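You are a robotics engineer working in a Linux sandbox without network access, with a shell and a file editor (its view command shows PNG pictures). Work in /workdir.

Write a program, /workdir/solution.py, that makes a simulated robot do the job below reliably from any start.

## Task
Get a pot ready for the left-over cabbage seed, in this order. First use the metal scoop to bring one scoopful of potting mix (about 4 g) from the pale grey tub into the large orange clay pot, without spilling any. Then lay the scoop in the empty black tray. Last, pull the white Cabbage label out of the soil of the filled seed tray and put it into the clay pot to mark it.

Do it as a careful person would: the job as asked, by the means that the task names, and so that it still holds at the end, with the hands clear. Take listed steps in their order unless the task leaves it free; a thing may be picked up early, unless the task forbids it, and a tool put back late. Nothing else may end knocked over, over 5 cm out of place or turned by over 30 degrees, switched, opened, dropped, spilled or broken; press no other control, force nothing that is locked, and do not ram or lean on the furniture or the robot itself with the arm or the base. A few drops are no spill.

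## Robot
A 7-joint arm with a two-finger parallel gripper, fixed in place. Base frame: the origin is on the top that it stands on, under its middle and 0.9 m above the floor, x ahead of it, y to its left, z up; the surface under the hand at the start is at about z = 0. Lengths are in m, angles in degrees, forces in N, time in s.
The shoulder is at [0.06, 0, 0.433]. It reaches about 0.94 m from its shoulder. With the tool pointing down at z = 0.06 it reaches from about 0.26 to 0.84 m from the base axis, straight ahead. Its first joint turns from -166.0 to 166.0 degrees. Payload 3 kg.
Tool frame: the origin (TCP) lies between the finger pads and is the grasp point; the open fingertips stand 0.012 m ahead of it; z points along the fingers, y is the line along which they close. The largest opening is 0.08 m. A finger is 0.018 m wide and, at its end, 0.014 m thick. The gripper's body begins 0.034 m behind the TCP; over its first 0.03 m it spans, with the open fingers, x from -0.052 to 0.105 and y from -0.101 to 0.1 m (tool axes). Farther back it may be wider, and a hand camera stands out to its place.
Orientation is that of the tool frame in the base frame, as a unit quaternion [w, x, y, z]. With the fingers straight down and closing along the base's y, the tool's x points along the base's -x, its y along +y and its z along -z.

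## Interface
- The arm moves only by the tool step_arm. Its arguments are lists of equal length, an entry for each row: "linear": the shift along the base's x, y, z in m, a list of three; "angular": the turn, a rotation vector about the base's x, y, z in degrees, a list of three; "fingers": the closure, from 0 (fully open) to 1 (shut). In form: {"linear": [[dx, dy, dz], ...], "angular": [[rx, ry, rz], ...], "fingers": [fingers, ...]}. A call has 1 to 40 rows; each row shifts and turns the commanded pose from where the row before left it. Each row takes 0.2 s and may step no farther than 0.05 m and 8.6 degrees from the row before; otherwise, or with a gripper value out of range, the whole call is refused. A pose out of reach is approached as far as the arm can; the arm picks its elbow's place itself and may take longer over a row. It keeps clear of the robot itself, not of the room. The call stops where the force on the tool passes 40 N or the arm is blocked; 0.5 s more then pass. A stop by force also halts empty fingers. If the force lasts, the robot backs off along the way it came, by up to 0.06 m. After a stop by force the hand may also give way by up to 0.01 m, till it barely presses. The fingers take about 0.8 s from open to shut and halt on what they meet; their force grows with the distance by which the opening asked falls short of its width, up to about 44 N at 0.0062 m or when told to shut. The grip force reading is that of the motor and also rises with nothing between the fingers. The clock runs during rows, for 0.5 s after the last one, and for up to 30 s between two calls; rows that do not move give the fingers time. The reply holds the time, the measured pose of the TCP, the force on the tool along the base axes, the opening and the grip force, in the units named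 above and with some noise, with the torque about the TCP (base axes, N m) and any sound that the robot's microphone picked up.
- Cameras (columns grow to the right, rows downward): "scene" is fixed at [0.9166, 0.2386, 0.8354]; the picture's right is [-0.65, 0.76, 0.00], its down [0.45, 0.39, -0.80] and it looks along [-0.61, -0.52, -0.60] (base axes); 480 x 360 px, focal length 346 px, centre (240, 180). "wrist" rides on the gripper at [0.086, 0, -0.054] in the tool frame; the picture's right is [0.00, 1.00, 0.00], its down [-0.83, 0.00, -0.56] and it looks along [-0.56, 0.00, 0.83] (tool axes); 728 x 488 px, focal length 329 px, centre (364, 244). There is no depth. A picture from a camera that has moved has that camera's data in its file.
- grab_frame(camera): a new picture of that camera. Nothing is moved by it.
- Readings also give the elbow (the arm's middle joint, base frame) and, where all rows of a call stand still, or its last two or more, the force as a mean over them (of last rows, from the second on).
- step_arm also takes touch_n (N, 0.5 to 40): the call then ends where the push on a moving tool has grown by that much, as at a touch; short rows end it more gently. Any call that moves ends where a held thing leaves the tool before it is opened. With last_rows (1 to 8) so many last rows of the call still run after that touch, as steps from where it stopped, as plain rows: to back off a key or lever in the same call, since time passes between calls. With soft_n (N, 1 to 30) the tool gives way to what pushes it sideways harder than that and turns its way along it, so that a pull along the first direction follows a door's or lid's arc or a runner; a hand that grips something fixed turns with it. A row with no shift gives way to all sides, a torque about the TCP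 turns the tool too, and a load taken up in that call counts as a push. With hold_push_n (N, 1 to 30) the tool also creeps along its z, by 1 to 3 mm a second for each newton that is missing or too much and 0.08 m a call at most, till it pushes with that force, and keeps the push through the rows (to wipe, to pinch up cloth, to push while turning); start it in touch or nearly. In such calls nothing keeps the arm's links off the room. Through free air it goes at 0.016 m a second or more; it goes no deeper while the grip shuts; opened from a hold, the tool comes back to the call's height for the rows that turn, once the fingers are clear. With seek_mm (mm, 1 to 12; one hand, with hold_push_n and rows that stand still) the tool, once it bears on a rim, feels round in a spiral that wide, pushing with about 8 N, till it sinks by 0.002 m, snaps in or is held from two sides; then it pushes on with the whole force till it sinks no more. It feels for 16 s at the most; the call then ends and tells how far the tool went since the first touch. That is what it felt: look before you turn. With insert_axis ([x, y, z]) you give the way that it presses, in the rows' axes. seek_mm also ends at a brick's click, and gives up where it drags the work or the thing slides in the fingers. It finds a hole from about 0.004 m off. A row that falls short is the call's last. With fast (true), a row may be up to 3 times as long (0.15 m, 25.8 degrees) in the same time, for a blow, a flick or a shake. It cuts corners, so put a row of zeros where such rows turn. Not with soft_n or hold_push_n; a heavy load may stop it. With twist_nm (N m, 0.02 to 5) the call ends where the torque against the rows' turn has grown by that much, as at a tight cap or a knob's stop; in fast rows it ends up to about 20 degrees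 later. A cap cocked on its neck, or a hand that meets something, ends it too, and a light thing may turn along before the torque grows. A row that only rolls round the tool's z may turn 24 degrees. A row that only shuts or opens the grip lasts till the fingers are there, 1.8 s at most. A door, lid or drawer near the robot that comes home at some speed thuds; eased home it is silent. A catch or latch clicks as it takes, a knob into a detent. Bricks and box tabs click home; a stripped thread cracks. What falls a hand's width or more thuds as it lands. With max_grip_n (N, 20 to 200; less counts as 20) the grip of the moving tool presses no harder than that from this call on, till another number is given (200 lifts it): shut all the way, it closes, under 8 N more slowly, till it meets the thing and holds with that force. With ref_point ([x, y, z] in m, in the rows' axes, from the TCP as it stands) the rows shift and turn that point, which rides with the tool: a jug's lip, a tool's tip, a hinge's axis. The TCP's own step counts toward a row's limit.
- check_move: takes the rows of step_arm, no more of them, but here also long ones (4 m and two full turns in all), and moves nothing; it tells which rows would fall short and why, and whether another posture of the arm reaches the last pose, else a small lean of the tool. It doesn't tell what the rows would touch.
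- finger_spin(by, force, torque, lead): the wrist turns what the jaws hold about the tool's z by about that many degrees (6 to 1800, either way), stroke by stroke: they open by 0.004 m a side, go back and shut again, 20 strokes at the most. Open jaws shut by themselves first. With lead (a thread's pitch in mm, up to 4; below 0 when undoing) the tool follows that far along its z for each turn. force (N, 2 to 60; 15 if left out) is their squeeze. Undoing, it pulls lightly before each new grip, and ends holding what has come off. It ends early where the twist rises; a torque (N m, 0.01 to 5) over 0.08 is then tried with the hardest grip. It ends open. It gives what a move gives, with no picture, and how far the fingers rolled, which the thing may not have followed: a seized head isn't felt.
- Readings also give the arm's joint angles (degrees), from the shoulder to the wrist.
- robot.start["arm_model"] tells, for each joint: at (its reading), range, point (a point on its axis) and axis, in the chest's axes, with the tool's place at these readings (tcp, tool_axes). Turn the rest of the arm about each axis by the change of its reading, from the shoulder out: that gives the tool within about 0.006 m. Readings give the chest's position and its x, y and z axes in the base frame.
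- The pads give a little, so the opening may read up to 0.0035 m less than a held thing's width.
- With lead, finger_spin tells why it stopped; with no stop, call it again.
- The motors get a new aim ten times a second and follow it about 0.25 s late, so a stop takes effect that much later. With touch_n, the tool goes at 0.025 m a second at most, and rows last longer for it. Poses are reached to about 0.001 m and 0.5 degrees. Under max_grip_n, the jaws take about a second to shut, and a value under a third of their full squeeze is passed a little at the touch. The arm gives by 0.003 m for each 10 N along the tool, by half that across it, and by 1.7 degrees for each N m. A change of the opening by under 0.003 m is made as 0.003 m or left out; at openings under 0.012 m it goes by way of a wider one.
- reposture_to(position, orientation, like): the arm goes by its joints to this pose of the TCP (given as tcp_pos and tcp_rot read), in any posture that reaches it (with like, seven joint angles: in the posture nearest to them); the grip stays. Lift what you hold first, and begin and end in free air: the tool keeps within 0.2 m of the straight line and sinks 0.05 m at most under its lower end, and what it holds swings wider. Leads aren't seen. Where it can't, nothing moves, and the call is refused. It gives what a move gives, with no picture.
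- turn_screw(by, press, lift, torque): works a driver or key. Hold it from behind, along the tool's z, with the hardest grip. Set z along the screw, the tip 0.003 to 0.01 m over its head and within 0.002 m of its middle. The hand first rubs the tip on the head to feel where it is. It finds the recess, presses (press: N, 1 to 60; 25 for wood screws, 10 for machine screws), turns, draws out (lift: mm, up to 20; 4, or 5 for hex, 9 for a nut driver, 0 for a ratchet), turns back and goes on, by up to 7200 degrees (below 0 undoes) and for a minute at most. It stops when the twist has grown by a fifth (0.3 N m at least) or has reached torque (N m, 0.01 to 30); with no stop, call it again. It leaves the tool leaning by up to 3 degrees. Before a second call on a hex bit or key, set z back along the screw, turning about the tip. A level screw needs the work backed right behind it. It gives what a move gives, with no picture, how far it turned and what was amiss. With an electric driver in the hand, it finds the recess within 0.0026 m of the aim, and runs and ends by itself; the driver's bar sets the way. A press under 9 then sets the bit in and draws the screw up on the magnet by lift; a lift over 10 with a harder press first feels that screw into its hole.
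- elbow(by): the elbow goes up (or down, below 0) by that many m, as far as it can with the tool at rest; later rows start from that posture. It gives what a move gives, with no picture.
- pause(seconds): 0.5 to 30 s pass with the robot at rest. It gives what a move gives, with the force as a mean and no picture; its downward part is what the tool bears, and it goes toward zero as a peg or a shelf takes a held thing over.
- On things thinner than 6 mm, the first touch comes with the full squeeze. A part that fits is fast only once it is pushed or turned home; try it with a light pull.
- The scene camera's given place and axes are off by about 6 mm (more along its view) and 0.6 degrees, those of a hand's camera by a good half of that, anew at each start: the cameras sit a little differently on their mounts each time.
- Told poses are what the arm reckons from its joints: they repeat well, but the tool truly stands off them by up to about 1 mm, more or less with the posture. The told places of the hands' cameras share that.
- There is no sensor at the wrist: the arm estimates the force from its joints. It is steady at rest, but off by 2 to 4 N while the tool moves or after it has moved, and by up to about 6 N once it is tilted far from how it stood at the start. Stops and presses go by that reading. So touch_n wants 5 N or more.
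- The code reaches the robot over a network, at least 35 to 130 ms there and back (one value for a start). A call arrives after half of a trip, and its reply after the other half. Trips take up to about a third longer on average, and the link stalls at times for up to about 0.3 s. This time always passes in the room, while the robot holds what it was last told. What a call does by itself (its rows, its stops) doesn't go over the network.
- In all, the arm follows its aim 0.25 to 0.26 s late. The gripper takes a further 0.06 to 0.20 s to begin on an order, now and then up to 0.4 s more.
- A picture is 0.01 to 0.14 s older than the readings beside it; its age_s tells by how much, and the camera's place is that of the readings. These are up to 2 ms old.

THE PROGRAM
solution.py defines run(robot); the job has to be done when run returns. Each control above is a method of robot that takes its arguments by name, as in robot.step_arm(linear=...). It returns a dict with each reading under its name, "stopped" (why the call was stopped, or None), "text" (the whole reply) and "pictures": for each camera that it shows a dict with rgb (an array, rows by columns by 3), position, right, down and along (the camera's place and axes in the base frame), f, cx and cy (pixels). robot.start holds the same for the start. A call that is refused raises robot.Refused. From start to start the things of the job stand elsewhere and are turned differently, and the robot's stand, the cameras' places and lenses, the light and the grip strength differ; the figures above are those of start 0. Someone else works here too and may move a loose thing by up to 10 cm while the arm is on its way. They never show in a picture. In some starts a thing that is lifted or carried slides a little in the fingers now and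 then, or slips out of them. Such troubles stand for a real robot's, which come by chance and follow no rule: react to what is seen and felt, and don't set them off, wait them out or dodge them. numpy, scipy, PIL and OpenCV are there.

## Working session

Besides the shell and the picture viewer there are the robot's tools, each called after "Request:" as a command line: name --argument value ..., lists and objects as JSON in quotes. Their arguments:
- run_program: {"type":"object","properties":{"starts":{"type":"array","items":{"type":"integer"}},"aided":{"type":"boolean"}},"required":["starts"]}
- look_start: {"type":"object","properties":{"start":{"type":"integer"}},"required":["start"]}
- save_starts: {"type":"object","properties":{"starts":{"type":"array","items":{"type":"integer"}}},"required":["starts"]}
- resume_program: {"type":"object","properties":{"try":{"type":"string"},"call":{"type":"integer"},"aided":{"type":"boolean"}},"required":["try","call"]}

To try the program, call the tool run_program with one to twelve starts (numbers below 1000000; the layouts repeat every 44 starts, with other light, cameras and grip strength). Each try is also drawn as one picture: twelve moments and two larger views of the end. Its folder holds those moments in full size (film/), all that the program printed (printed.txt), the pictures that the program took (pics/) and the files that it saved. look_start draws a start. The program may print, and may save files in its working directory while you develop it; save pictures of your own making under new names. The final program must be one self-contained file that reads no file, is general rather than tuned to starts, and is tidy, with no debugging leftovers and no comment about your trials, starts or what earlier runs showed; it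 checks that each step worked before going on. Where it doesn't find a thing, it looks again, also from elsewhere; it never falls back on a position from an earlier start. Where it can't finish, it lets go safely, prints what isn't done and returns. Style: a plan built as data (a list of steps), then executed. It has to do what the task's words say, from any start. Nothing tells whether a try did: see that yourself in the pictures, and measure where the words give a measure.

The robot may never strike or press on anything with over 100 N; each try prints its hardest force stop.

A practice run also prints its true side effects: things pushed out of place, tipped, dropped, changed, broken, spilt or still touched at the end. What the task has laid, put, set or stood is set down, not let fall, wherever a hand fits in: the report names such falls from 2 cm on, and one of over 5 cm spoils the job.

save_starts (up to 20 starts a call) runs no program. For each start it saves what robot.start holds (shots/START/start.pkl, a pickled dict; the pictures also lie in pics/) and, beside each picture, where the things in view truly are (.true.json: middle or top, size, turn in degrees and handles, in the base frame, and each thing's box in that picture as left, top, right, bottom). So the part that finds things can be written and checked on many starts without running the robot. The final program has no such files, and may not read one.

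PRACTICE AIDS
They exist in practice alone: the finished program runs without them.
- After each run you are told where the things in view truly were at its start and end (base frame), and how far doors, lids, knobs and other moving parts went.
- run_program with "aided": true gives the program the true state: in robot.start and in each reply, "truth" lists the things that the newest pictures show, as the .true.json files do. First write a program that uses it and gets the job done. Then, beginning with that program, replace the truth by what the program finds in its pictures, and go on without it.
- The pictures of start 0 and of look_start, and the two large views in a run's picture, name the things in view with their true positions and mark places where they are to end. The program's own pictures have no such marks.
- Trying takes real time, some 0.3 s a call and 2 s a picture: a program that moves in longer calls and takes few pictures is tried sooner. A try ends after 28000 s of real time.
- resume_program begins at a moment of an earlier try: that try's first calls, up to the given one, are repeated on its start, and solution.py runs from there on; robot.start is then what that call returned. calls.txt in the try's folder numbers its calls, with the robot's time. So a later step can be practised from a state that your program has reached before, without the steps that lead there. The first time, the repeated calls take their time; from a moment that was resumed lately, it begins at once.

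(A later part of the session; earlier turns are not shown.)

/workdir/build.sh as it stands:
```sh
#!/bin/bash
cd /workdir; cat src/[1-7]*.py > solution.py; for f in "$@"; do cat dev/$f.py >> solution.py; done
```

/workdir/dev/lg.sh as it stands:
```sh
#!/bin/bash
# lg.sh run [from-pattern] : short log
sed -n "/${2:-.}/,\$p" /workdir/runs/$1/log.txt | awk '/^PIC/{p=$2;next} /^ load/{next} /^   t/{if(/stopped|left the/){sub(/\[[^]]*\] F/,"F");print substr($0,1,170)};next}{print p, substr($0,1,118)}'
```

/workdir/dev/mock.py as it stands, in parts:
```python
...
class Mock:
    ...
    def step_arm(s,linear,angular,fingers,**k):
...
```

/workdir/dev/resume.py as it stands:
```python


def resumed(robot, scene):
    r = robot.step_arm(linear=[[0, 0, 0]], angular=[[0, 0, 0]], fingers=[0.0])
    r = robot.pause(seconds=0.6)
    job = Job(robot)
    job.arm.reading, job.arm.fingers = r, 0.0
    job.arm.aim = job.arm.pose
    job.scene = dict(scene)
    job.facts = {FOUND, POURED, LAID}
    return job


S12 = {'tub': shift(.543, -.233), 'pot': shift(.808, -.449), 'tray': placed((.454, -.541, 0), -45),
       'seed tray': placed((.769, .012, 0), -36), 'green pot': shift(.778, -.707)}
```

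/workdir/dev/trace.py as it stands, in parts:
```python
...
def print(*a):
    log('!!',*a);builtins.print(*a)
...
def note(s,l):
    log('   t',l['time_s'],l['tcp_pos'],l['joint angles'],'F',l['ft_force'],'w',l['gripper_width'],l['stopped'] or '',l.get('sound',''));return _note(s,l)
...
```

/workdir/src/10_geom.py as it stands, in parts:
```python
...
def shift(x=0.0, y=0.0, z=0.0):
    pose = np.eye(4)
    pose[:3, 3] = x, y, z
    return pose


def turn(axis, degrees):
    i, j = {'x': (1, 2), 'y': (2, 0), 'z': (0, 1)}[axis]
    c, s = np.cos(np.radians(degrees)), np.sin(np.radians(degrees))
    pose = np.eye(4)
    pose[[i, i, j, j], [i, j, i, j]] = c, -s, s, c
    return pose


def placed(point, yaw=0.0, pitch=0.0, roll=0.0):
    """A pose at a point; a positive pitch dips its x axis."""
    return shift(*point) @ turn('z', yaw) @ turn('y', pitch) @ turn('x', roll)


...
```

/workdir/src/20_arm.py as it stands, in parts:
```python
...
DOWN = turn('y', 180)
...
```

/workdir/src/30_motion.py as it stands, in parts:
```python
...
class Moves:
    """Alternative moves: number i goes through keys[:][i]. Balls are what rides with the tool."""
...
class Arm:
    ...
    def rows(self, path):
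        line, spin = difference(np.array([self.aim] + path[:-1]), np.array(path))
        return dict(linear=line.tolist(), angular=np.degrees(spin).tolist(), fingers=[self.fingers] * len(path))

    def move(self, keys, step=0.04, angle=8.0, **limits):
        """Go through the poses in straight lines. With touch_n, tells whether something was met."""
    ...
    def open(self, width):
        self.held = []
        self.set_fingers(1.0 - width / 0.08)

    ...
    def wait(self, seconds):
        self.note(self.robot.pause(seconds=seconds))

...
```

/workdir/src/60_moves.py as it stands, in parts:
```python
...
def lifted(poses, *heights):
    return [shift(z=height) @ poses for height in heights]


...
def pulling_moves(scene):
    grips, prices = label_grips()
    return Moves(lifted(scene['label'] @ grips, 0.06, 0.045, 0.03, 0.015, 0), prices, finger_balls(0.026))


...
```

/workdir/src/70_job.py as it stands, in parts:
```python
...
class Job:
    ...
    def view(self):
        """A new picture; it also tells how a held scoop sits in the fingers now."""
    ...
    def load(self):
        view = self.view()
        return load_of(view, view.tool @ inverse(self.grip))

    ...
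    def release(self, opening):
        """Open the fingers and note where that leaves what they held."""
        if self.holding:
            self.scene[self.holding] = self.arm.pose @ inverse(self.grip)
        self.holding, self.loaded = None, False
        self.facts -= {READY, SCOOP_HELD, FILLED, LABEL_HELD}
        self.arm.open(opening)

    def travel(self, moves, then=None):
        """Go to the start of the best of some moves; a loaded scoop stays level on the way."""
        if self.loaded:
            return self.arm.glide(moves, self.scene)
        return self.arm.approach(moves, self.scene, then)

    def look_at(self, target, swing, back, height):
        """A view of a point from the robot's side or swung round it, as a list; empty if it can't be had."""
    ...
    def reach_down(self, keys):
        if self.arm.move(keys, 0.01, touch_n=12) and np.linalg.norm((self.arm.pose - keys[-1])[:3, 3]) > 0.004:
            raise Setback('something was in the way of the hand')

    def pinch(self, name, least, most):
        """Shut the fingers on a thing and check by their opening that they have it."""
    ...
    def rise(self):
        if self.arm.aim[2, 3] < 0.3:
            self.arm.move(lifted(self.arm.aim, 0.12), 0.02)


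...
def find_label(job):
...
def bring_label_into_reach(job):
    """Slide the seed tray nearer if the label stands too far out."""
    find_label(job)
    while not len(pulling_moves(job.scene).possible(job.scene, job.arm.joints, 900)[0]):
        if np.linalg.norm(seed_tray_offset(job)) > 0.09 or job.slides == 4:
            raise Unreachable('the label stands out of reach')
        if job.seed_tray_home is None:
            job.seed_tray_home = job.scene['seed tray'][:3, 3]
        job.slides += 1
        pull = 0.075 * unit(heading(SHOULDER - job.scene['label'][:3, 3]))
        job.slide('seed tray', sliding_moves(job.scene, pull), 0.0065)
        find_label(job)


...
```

View /workdir/runs/027_start12/film.png

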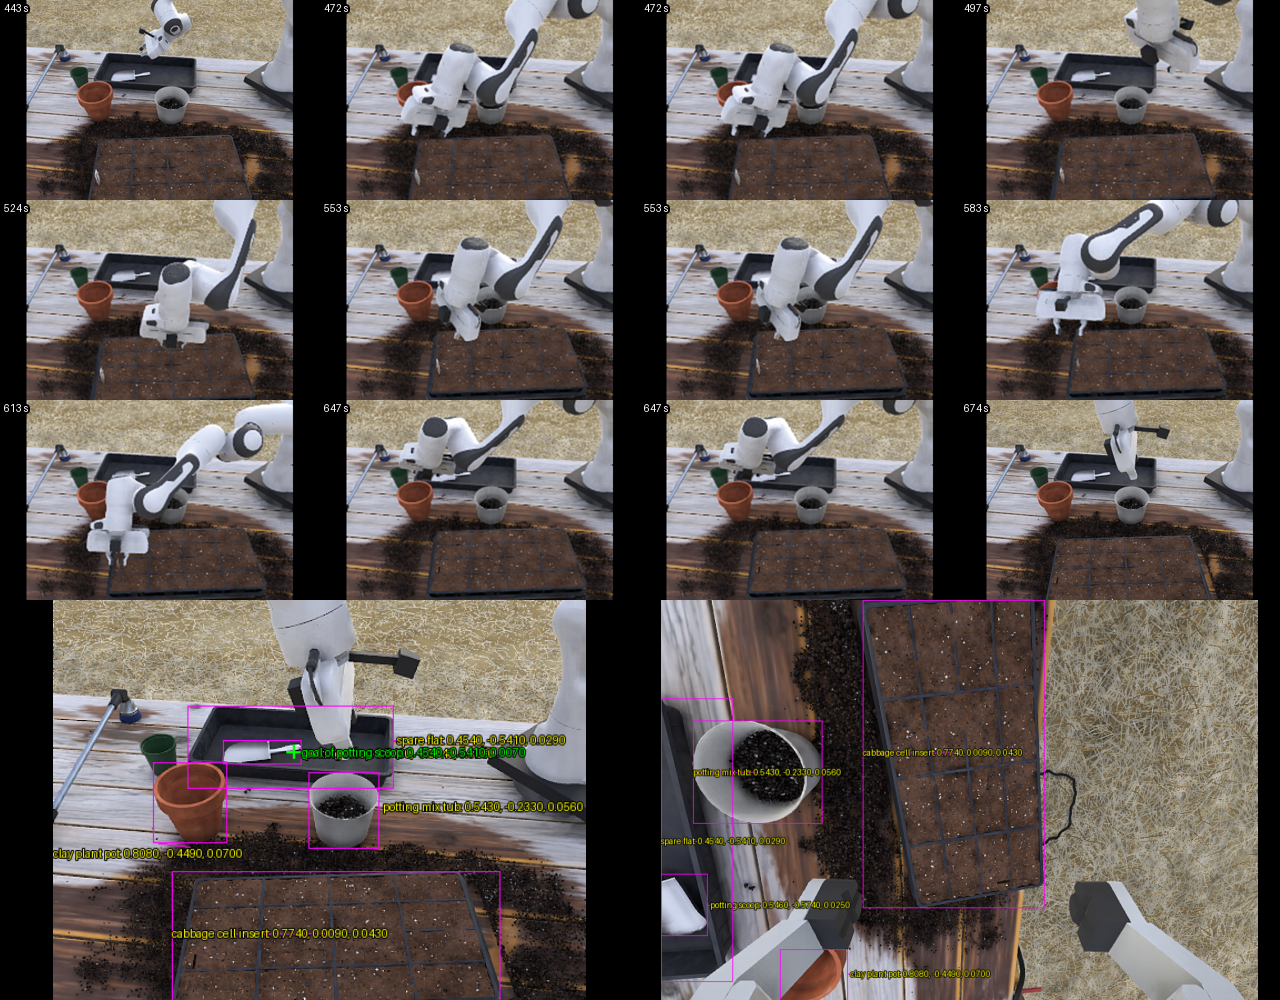

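```bash
cd /workdir; sed -i 's/, 0.0065)/, 0.009)/' src/70_job.py; grep -n ', 0.009)' src/70_job.py; cat dev/slips.py; python3 dev/slips.py 2>&1 | tail -40; python3 - <<'E'
import json,glob
f=sorted(glob.glob('/workdir/shots/0/pics/*scene*.true.json'))[0]
for t in json.load(open(f)) if isinstance(json.load(open(f)),list) else json.load(open(f)).get('things',[]): print(t)
E
```

```text
320:        job.slide('seed tray', sliding_moves(job.scene, pull), 0.009)
356:        job.slide('seed tray', sliding_moves(job.scene, -seed_tray_offset(job)), 0.009)
import re,glob,numpy as np,sys
for f in sorted(glob.glob('runs/0[12]*/log.txt'))+sorted(glob.glob('runs/0[3-9]*/log.txt')):
    prev=None;pin=None;step=''
    for l in open(f):
        if l.startswith('##'):step=l.split()[1]
        m=re.match(r'\s+t ([\d.]+) \[([^]]*)\] .* w ([\d.]+)(.*)',l)
        if not m:continue
        t,p,w=float(m[1]),np.array(eval(m[2])),float(m[3])
        if prev and w<prev[2]-.008 and w>.0003 and np.linalg.norm(p-prev[1])<.006:pin=(t,p,w)
        if 'left the tool' in m[4] and pin:print(f[5:-8],step,'w',pin[2],'dt %.1f'%(t-pin[0]),'dz %.3f'%(p-pin[1])[2],'dxy %.3f'%np.linalg.norm((p-pin[1])[:2]))
        prev=(t,p,w)
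020_start3 pull_label w 0.0007 dt 1.4 dz 0.030 dxy 0.001
021_start0 take_scoop w 0.0213 dt 1.7 dz 0.107 dxy 0.017
021_start2 take_scoop w 0.0217 dt 1.3 dz 0.067 dxy 0.001
021_start2 pull_label w 0.001 dt 1.3 dz 0.031 dxy 0.002
021_start9 fetch_scoop w 0.0192 dt 85.7 dz 0.160 dxy 0.494
022_start19 fetch_scoop w 0.022 dt 1.3 dz 0.016 dxy 0.074
022_start19 take_scoop w 0.0216 dt 2.0 dz 0.111 dxy 0.000
022_start19 fetch_scoop w 0.0213 dt 2.3 dz 0.016 dxy 0.116
022_start3 pull_label w 0.0007 dt 1.6 dz 0.041 dxy 0.001
023_start14 take_scoop w 0.0218 dt 1.2 dz 0.067 dxy 0.001
023_start17 take_scoop w 0.0214 dt 1.2 dz 0.067 dxy 0.000
023_start17 take_scoop w 0.0214 dt 1.3 dz 0.066 dxy 0.001
023_start19 take_scoop w 0.02 dt 1.2 dz 0.066 dxy 0.001
024_start12 dig w 0.0211 dt 9.0 dz 0.120 dxy 0.078
024_start23 pull_label w 0.0014 dt 1.6 dz 0.044 dxy 0.001
024_start25 pull_label w 0.0015 dt 1.7 dz 0.039 dxy 0.002
024_start28 fetch_scoop w 0.0213 dt 2.2 dz 0.015 dxy 0.066
027_start12 pull_label w 0.0012 dt 1.4 dz 0.039 dxy 0.002
{'name': 'potting scoop', 'centre': [0.328, 0.006, 0.021], 'size': [0.219, 0.075, 0.041], 'yaw': 102.0, 'tilt': 0, 'foot_top_z': [0.0, 0.041], 'handles': [[0.313, 0.07, 0.025]], 'box': [276, 264, 354, 303]}
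{'name': 'potting mix tub', 'centre': [0.397, -0.303, 0.056], 'size': [0.156, 0.152, 0.112], 'yaw': -98.0, 'tilt': 0, 'foot_top_z': [0.0, 0.112], 'box': [187, 209, 240, 267]}
{'name': 'clay plant pot', 'centre': [0.376, -0.776, 0.07], 'size': [0.155, 0.151, 0.14], 'yaw': 163.0, 'tilt': 0, 'foot_top_z': [0.0, 0.14], 'box': [101, 147, 146, 197]}
{'name': 'spare flat', 'centre': [0.09, -0.45, 0.029], 'size': [0.54, 0.275, 0.057], 'yaw': -90.0, 'tilt': 0, 'foot_top_z': [0.0, 0.057], 'box': [170, 139, 321, 232]}
{'name': 'cabbage label', 'centre': [0.785, -0.512, 0.09], 'size': [0.1, 0.024, 0.002], 'yaw': -81.0, 'tilt': 89, 'foot_top_z': [0.04, 0.14], 'box': [43, 261, 59, 282]}
```

```bash
cd /workdir; for s in 21 22 26 29 30; do echo == $s; grep -h '^## pull_label\|^## put_label\|fitted label\| found seed\|found tub\|found pot\|found tray\|found green' runs/024_start$s/log.txt | cut -c1-110 | awk '!s[$1 $2 $3]++'; done
```

```text
== 21
 found tub [0.3481 -0.4846 0.0000 y0.0 p-0.0 r0.0] e0.77 t0.99 s2.00
 found green pot [0.1543 -0.8518 0.0000 y0.0 p-0.0 r0.0] e0.65 t0.99 s1.82
 found pot [0.3061 -0.6984 0.0000 y0.0 p-0.0 r0.0] e0.71 t0.97 s3.86
 found seed tray [0.6503 -0.3334 0.0000 y99.2 p-0.0 r0.0] e0.76 t0.68 s2.69
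 found tray [0.0401 -0.5019 0.0000 y90.4 p-0.0 r0.0] e0.96 t0.99 s3.06
## pull_label  t 341.1 lip 0.0248
 fitted label [0.7369 -0.5634 0.1421 y104.7 p-1.9 r-0.0] e1.00 t0.99 s3.00 moved 0.6
 fitted label [0.7365 -0.5642 0.1421 y102.3 p-1.8 r2.4] e0.85 t0.98 s1.00 moved 0.9
## put_label_in_pot  t 376.7 lip 0.0248
== 22
 found tub [0.4707 0.2594 0.0000 y0.0 p-0.0 r0.0] e0.76 t0.92 s1.58
 found green pot [0.8989 0.0506 0.0000 y0.0 p-0.0 r0.0] e0.50 t0.96 s2.81
 found pot [0.8663 0.3040 0.0000 y0.0 p-0.0 r0.0] e0.67 t0.99 s1.94
 found seed tray [0.3874 0.5509 0.0000 y9.5 p-0.0 r0.0] e0.75 t0.80 s1.72
 found tray [0.5478 -0.0588 0.0000 y0.5 p-0.0 r0.0] e0.66 t0.98 s3.54
## pull_label  t 265.1 lip 0.0278
 fitted label [0.6125 0.6373 0.1428 y12.6 p1.1 r0.7] e1.12 t0.97 s3.00 moved 0.9
 fitted label [0.6134 0.6339 0.1428 y13.8 p1.1 r-1.6] e0.91 t0.93 s1.00 moved 3.6
## put_label_in_pot  t 298.9 lip 0.0278
 found pot [0.8725 0.3061 0.0000 y0.0 p-0.0 r0.0] e0.67 t0.94 s1.00
 found pot [0.8740 0.3064 0.0000 y0.0 p-0.0 r0.0] e0.65 t0.97 s1.00
 found pot [0.8722 0.3062 0.0000 y0.0 p-0.0 r0.0] e0.64 t0.94 s1.00
 found pot [0.8739 0.3063 0.0000 y0.0 p-0.0 r0.0] e0.67 t0.97 s1.00
== 26
 found tub [0.5858 -0.1593 0.0000 y0.0 p-0.0 r0.0] e0.62 t0.99 s1.90
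 found green pot [0.7115 -0.5652 0.0000 y0.0 p-0.0 r0.0] e0.67 t0.95 s1.42
 found pot [0.8504 -0.3999 0.0000 y0.0 p-0.0 r0.0] e0.74 t0.99 s1.43
 found seed tray [0.7064 0.1509 0.0000 y144.3 p-0.0 r0.0] e0.81 t0.80 s3.26
 found tray [0.3872 -0.3944 0.0000 y135.0 p-0.0 r0.0] e1.00 t0.97 s2.22
## pull_label  t 160.8 lip 0.0260
 fitted label [0.9192 0.0522 0.1418 y148.1 p-1.9 r-0.3] e1.07 t0.99 s3.00 moved 0.9
## put_label_in_pot  t 199.0 lip 0.0260
== 29
 found tub [0.6025 0.1953 0.0000 y0.0 p-0.0 r0.0] e0.80 t0.96 s2.00
 found green pot [0.9555 0.0503 0.0000 y0.0 p-0.0 r0.0] e0.63 t0.97 s1.48
 found pot [0.9101 0.2212 0.0000 y0.0 p-0.0 r0.0] e0.78 t0.99 s2.81
 found seed tray [0.4369 0.5489 0.0000 y9.0 p-0.0 r0.0] e0.93 t0.77 s3.14
 found tray [0.6018 -0.0622 0.0000 y-0.0 p-0.0 r0.0] e0.98 t0.98 s3.45
## pull_label  t 340.0 lip 0.0255
 fitted label [0.6630 0.6343 0.1420 y13.0 p1.8 r0.3] e1.08 t0.99 s3.00 moved 0.8
 fitted label [0.6624 0.6341 0.1420 y11.7 p1.8 r-2.8] e0.85 t0.97 s1.00 moved 0.6
## put_label_in_pot  t 386.1 lip 0.0255
== 30
 found tub [0.5717 0.1945 0.0000 y0.0 p-0.0 r0.0] e0.87 t0.99 s2.00
 found green pot [0.9506 0.0462 0.0000 y0.0 p-0.0 r0.0] e0.69 t0.98 s2.00
 found pot [0.9095 0.2322 0.0000 y0.0 p-0.0 r0.0] e0.75 t0.99 s3.29
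 found seed tray [0.4339 0.5495 0.0000 y9.1 p-0.0 r0.0] e0.81 t0.82 s2.27
 found tray [0.5996 -0.0628 0.0000 y0.1 p-0.0 r0.0] e0.93 t0.96 s3.79
## pull_label  t 482.5 lip 0.0220
 fitted label [0.6632 0.6349 0.1405 y12.6 p1.8 r0.2] e1.07 t0.99 s3.00 moved 2.0
 fitted label [0.6626 0.6349 0.1405 y13.7 p1.8 r3.1] e0.77 t0.97 s1.00 moved 0.6
## put_label_in_pot  t 529.7 lip 0.0220
```

```bash
cd /workdir; grep -n ' 33[89]\.\| 340\.' runs/024_start29/calls.txt; cat >> dev/resume.py <<'E'
S29 = {'tub': shift(.6025, .1953), 'pot': shift(.910, .2212), 'tray': placed((.6018, -.0622, 0), 0),
       'seed tray': placed((.4369, .5489, 0), 9), 'green pot': shift(.9555, .0503)}
E
cat > dev/exp7.py <<'E'


def run(robot):
    job = resumed(robot, S29)
    for h in (0.05, 0.06, 0.08, 0.12):
        try:
            find_label(job)
        except Setback as e:
            print('fallen before', h, e)
            break
        moves = pulling_moves(job.scene)
        keys = moves[job.travel(moves)]
        job.arm.open(0.026)
        job.reach_down(keys[1:])
        job.pinch('label', 0.0003, 0.004)
        job.arm.move(lifted(keys[-1], h), 0.008)
        job.release(0.02)
        job.arm.wait(1)
        job.arm.open(0.08)
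        job.rise()
        job.view()
        print('dropped from', h)
E
./build.sh trace resume exp7
```

```text
238:238 338.9 s step_arm
239:239 340.0 s pause
240:240 340.0 s grab_frame
241:241 340.4 s check_move
```

Request:
resume_program --try "024_start29" --call 240

```text
start 29: the program ran to its end; ended at 521 s after 154 calls; force stops 0; side effects: none; picture: runs/028_start29/film.png
truly, at the start (base frame, m): potting scoop middle [0.264, 0.276, 0.021], turned 162.0 degrees; potting mix tub middle [0.601, 0.198, 0.056], turned 70.0 degrees; clay plant pot middle [0.907, 0.223, 0.07], turned 70.0 degrees; spare flat middle [0.6, -0.06, 0.029], turned 0.0 degrees; cabbage label middle [0.662, 0.635, 0.09], turned 9.0 degrees
truly, at the end (base frame, m): potting scoop middle [0.519, -0.058, 0.025], turned 0.0 degrees; potting mix tub middle [0.601, 0.198, 0.056], turned 70.0 degrees; clay plant pot middle [0.907, 0.223, 0.07], turned 70.0 degrees; spare flat middle [0.6, -0.06, 0.029], turned 0.0 degrees; cabbage label middle [0.628, 0.596, 0.083], turned -141.0 degrees; cabbage cell insert middle [0.443, 0.553, 0.043], turned 8.0 degrees; cabbage seed tray middle [0.437, 0.553, 0.029], turned 9.0 degrees
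truly, parts that move: wand valve turns from 0 (shut) to 90 (open) degrees: -0 at the start, -0 to -0 on the way, -0 at the end
dropped from 0.05
dropped from 0.06
dropped from 0.08
fallen before 0.12 the label is not to be seen
```

```bash
cd /workdir; dev/lg.sh 028_start29 | cut -c1-130 | grep -v 'found label' | head -40; ls runs/028_start29/pics | grep png | tail -22 | tr '\n' ' '
```

```text
2  found seed tray [0.4351 0.5523 0.0000 y9.0 p-0.0 r0.0] e0.95 t0.98 s1.00
6  fitted label [0.6626 0.6346 0.1423 y12.4 p1.8 r0.2] e1.12 t0.99 s3.00 moved 0.5
7 !! dropped from 0.05
8  found seed tray [0.4347 0.5507 0.0000 y8.1 p-0.0 r0.0] e0.86 t0.98 s0.83
12  fitted label [0.6698 0.6376 0.1427 y11.6 p2.1 r-3.2] e1.09 t0.98 s3.00 moved 1.3
13 !! dropped from 0.06
14  found seed tray [0.4352 0.5498 0.0000 y7.7 p-0.0 r0.0] e0.84 t0.98 s0.83
18  fitted label [0.6690 0.6262 0.1421 y10.7 p-1.7 r2.9] e1.09 t0.96 s3.00 moved 1.3
19 !! dropped from 0.08
20  found seed tray [0.4391 0.5505 0.0000 y7.7 p-0.0 r0.0] e0.84 t0.95 s0.87
26 !! fallen before 0.12 the label is not to be seen
301_wrist.png 307_wrist.png 322_wrist.png 327_wrist.png 332_wrist.png 337_wrist.png 343_wrist.png 348_wrist.png 363_wrist.png 368_wrist.png 373_wrist.png 379_wrist.png 384_wrist.png 389_wrist.png 403_wrist.png 408_wrist.png 413_wrist.png 418_wrist.png 424_wrist.png 429_wrist.png 434_wrist.png 439_wrist.png 
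```

View /workdir/runs/028_start29/film.png

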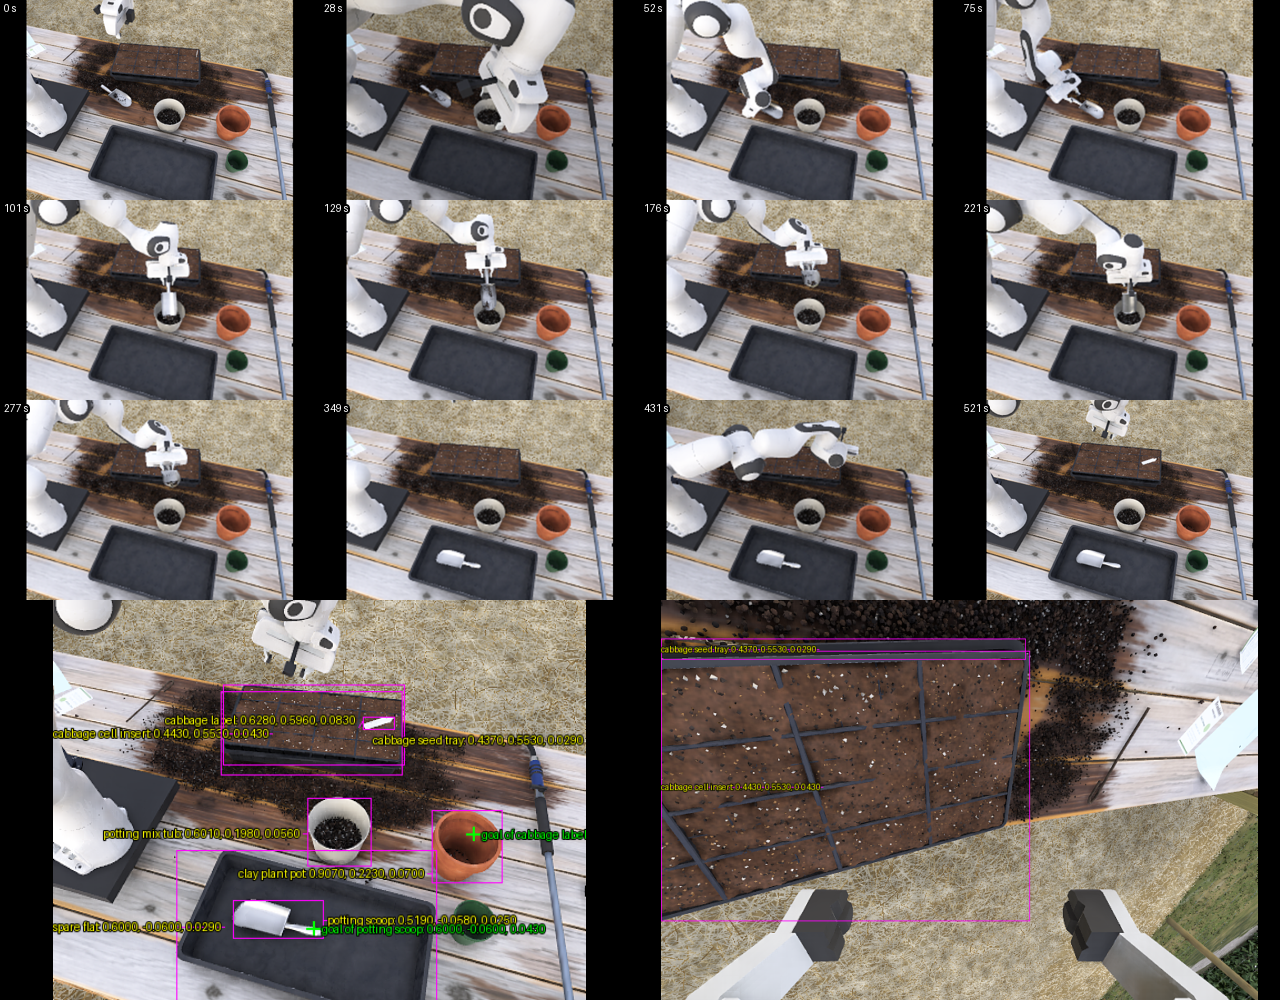

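```bash
cd /workdir; tail -3 runs/028_start29/calls.txt; cat > dev/exp8.py <<'E'


def run(robot):
    job = resumed(robot, S29)
    spot = placed((0.628, 0.596, 0.082), -141)
    for target, swing in ((0, 0), (0, 45)):
        job.look_at(spot[:3, 3], swing, 0.1, 0.25)
    tools = np.array([spot @ shift(x, 0, 0.012) @ turn('z', flip) @ DOWN for x in (0.0,) for flip in (0, 180)])
    moves = Moves(lifted(tools, 0.08, 0.012, 0))
    keys = moves[job.travel(moves)]
    job.view()
    job.arm.open(0.04)
    job.reach_down(keys[1:2])
    job.arm.move(lifted(keys[2], -0.008), 0.002, touch_n=6)
    job.arm.aim = job.arm.pose
    job.view()
    job.arm.note(robot.step_arm(**{**job.arm.rows([job.arm.aim]), 'fingers': [1 - 0.021 / 0.08]}))
    job.arm.fingers = 1 - 0.021 / 0.08
    job.view()
    job.arm.move(keys[:1], 0.01)
    job.view()
    print(job.arm.opening, job.arm.reading['finger_force'])
E
./build.sh trace resume exp8
```

```text
392 519.7 s check_move
393 520.8 s pause
394 520.8 s grab_frame
```

Request:
resume_program --try "028_start29" --call 394

```text
start 29: the program crashed; ended at 531 s after 13 calls; force stops 0; side effects: none; picture: runs/029_start29/film.png
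truly, at the start (base frame, m): potting scoop middle [0.264, 0.276, 0.021], turned 162.0 degrees; potting mix tub middle [0.601, 0.198, 0.056], turned 70.0 degrees; clay plant pot middle [0.907, 0.223, 0.07], turned 70.0 degrees; spare flat middle [0.6, -0.06, 0.029], turned 0.0 degrees; cabbage label middle [0.662, 0.635, 0.09], turned 9.0 degrees
truly, at the end (base frame, m): potting scoop middle [0.519, -0.058, 0.025], turned 0.0 degrees; potting mix tub middle [0.601, 0.198, 0.056], turned 70.0 degrees; clay plant pot middle [0.907, 0.223, 0.07], turned 70.0 degrees; spare flat middle [0.6, -0.06, 0.029], turned 0.0 degrees; cabbage label middle [0.628, 0.596, 0.083], turned -141.0 degrees; cabbage cell insert middle [0.443, 0.553, 0.043], turned 8.0 degrees; cabbage seed tray middle [0.437, 0.553, 0.029], turned 9.0 degrees
truly, parts that move: wand valve turns from 0 (shut) to 90 (open) degrees: -0 at the start, -0 to -0 on the way, -0 at the end
Traceback (most recent call last):
  File "solution.py", line 1589, in run
    keys = moves[job.travel(moves)]
                 ~~~~~~~~~~^^^^^^^
  File "solution.py", line 1129, in travel
    return self.arm.approach(moves, self.scene, then)
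           ~~~~~~~~~~~~~~~~~^^^^^^^^^^^^^^^^^^^^^^^^^
  File "solution.py", line 460, in approach
    raise Unreachable('it is out of reach')
<run_path>.Unreachable: it is out of reach
```

```bash
cd /workdir; python3 - <<'E'
s=open('dev/exp8.py').read()
s=s.replace("spot @ shift(x, 0, 0.012) @ turn('z', flip) @ DOWN for x in (0.0,) for flip in (0, 180)","spot @ shift(0, 0, 0.013) @ turn('y', x) @ turn('z', flip) @ DOWN for x in (-15, 15) for flip in (0, 180)")
open('dev/exp8.py','w').write(s)
E
./build.sh trace resume exp8
```

```text
(no output)
```

Request:
resume_program --try "028_start29" --call 394

```text
start 29: the program ran to its end; ended at 549 s after 29 calls; force stops 0; side effects: cabbage label is still touched; picture: runs/030_start29/film.png
truly, at the start (base frame, m): potting scoop middle [0.264, 0.276, 0.021], turned 162.0 degrees; potting mix tub middle [0.601, 0.198, 0.056], turned 70.0 degrees; clay plant pot middle [0.907, 0.223, 0.07], turned 70.0 degrees; spare flat middle [0.6, -0.06, 0.029], turned 0.0 degrees; cabbage label middle [0.662, 0.635, 0.09], turned 9.0 degrees
truly, at the end (base frame, m): potting scoop middle [0.519, -0.058, 0.025], turned 0.0 degrees; potting mix tub middle [0.601, 0.198, 0.056], turned 70.0 degrees; clay plant pot middle [0.907, 0.223, 0.07], turned 70.0 degrees; spare flat middle [0.6, -0.06, 0.029], turned 0.0 degrees; cabbage label middle [0.628, 0.596, 0.161], turned -141.0 degrees; cabbage cell insert middle [0.443, 0.553, 0.043], turned 8.0 degrees; cabbage seed tray middle [0.437, 0.553, 0.029], turned 9.0 degrees
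0.0231 13.5
```

```bash
cd /workdir; ls runs/030_start29/pics | grep png; cat dev/pic.py | head -30; grep -n '^   t' runs/030_start29/log.txt | cut -c1-200 | tail -12
```

```text
441_wrist.png
444_wrist.png
449_wrist.png
454_wrist.png
459_wrist.png
464_wrist.png
467_wrist.png
471_wrist.png
"""pic.py run cols scale crop(x0,y0,x1,y1 or -) n... : montage of a run's wrist pictures by PIC number"""
import sys,glob,cv2,numpy as np
run,cols,sc,cr=sys.argv[1],int(sys.argv[2]),float(sys.argv[3]),sys.argv[4]
ims=[]
for a in sys.argv[5:]:
    if '_' in a: run=a;continue
    F=sorted(glob.glob('/workdir/runs/%s/pics/*_wrist.png'%run));im=cv2.imread(F[int(a)])
    if cr!='-':x0,y0,x1,y1=map(int,cr.split(','));im=im[y0:y1,x0:x1]
    im=cv2.resize(im,None,fx=sc,fy=sc,interpolation=cv2.INTER_AREA if sc<1 else cv2.INTER_CUBIC)
    cv2.putText(im,run.replace('start','')+' '+a,(4,14),0,.45,(0,255,255),1);ims.append(im)
while len(ims)%cols: ims.append(ims[0]*0)
cv2.imwrite('/tmp/m.png',np.vstack([np.hstack(ims[i:i+cols]) for i in range(0,len(ims),cols)]))
5:   t 529.3 [0.5915, 0.5629, 0.266] [48.0, 44.2, 0.3, 81.3, -18.1, 41.7, -72.3] F [1.2, -0.4, 0.4] w 0.0796  
6:   t 530.4 [0.5912, 0.5631, 0.2656] [48.0, 44.3, 0.3, 81.3, -18.1, 41.7, -72.2] F [1.6, -0.5, 1.3] w 0.0796  
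8:   t 534.2 [0.6285, 0.5959, 0.1745] [51.2, 64.6, -7.6, 59.1, 6.6, 42.2, 5.6] F [0.2, 0.1, 1.5] w 0.0796  
9:   t 535.3 [0.6284, 0.5959, 0.1752] [51.2, 64.5, -7.6, 59.1, 6.5, 42.1, 5.4] F [0.2, 0.3, 0.4] w 0.0796  
11:   t 536.6 [0.6284, 0.5959, 0.1751] [51.2, 64.5, -7.6, 59.1, 6.5, 42.1, 5.4] F [0.2, 0.2, 0.5] w 0.0396  
12:   t 539.9 [0.6284, 0.5966, 0.1067] [50.4, 74.1, -6.9, 51.6, 6.3, 40.0, 5.9] F [1.7, -0.7, 1.8] w 0.0396  
13:   t 542.2 [0.6284, 0.5965, 0.0962] [50.2, 75.9, -6.8, 49.9, 6.2, 39.9, 6.0] F [-0.7, 0.8, 0.8] w 0.0396 stopped in row 9: the force on the tool changed by as much as was asked; the commanded pose 
14:   t 543.2 [0.6285, 0.5966, 0.0962] [50.2, 75.9, -6.8, 49.9, 6.2, 39.9, 6.0] F [-0.7, 0.9, 0.4] w 0.0396  
16:   t 544.3 [0.6284, 0.5966, 0.0962] [50.2, 75.9, -6.8, 49.9, 6.2, 39.9, 6.0] F [-0.4, 1.3, 0.0] w 0.0231  
17:   t 545.3 [0.6284, 0.5966, 0.0962] [50.2, 75.9, -6.8, 49.9, 6.2, 39.9, 6.0] F [-0.5, 1.3, 0.2] w 0.0231  
19:   t 547.6 [0.6283, 0.5954, 0.1743] [50.9, 64.4, -7.1, 59.5, 5.7, 41.8, 6.2] F [0.4, 2.3, -1.0] w 0.0231  
20:   t 548.6 [0.6284, 0.5955, 0.1744] [50.9, 64.4, -7.1, 59.5, 5.7, 41.8, 6.2] F [0.4, 2.4, -0.8] w 0.0231  
```

```bash
cd /workdir; python3 dev/pic.py 030_start29 2 0.9 - 2 3 4 7
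```

```text
(no output)
```

View /tmp/m.png

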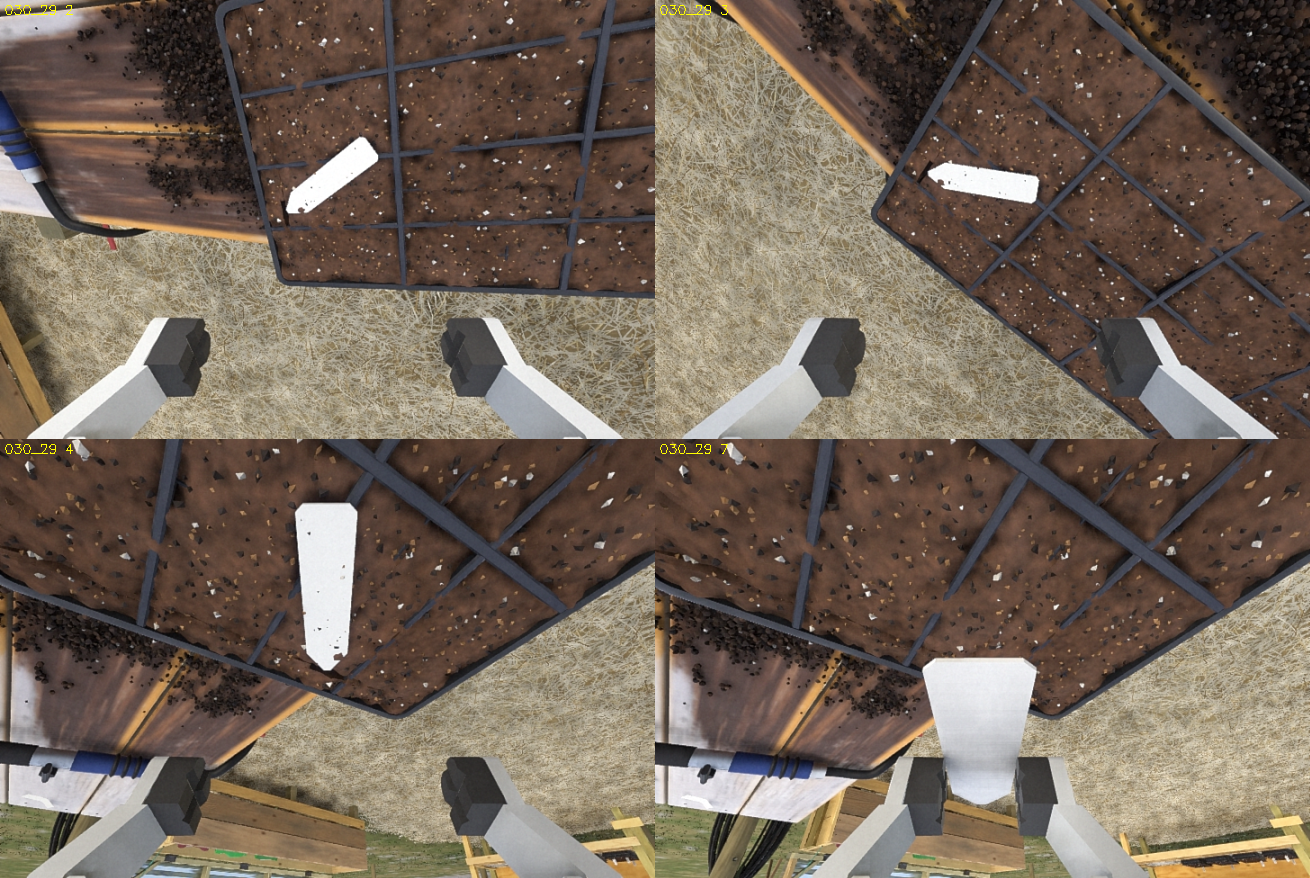

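```bash
cd /workdir/dev; cat ed.py; cat > /tmp/e.py <<'E'
import sys; sys.path.insert(0,'/workdir/dev')
from ed import *
E
```

```text
def sub(p,a,b):
    p='/workdir/src/'+p+'.py';s=open(p).read();assert s.count(a)>=1,(p,a);open(p,'w').write(s.replace(a,b))
def cutout(p,a,b,new):
    p='/workdir/src/'+p+'.py';s=open(p).read();i=s.index(a);j=s.index(b,i) if b else len(s);open(p,'w').write(s[:i]+new+s[j:])
```

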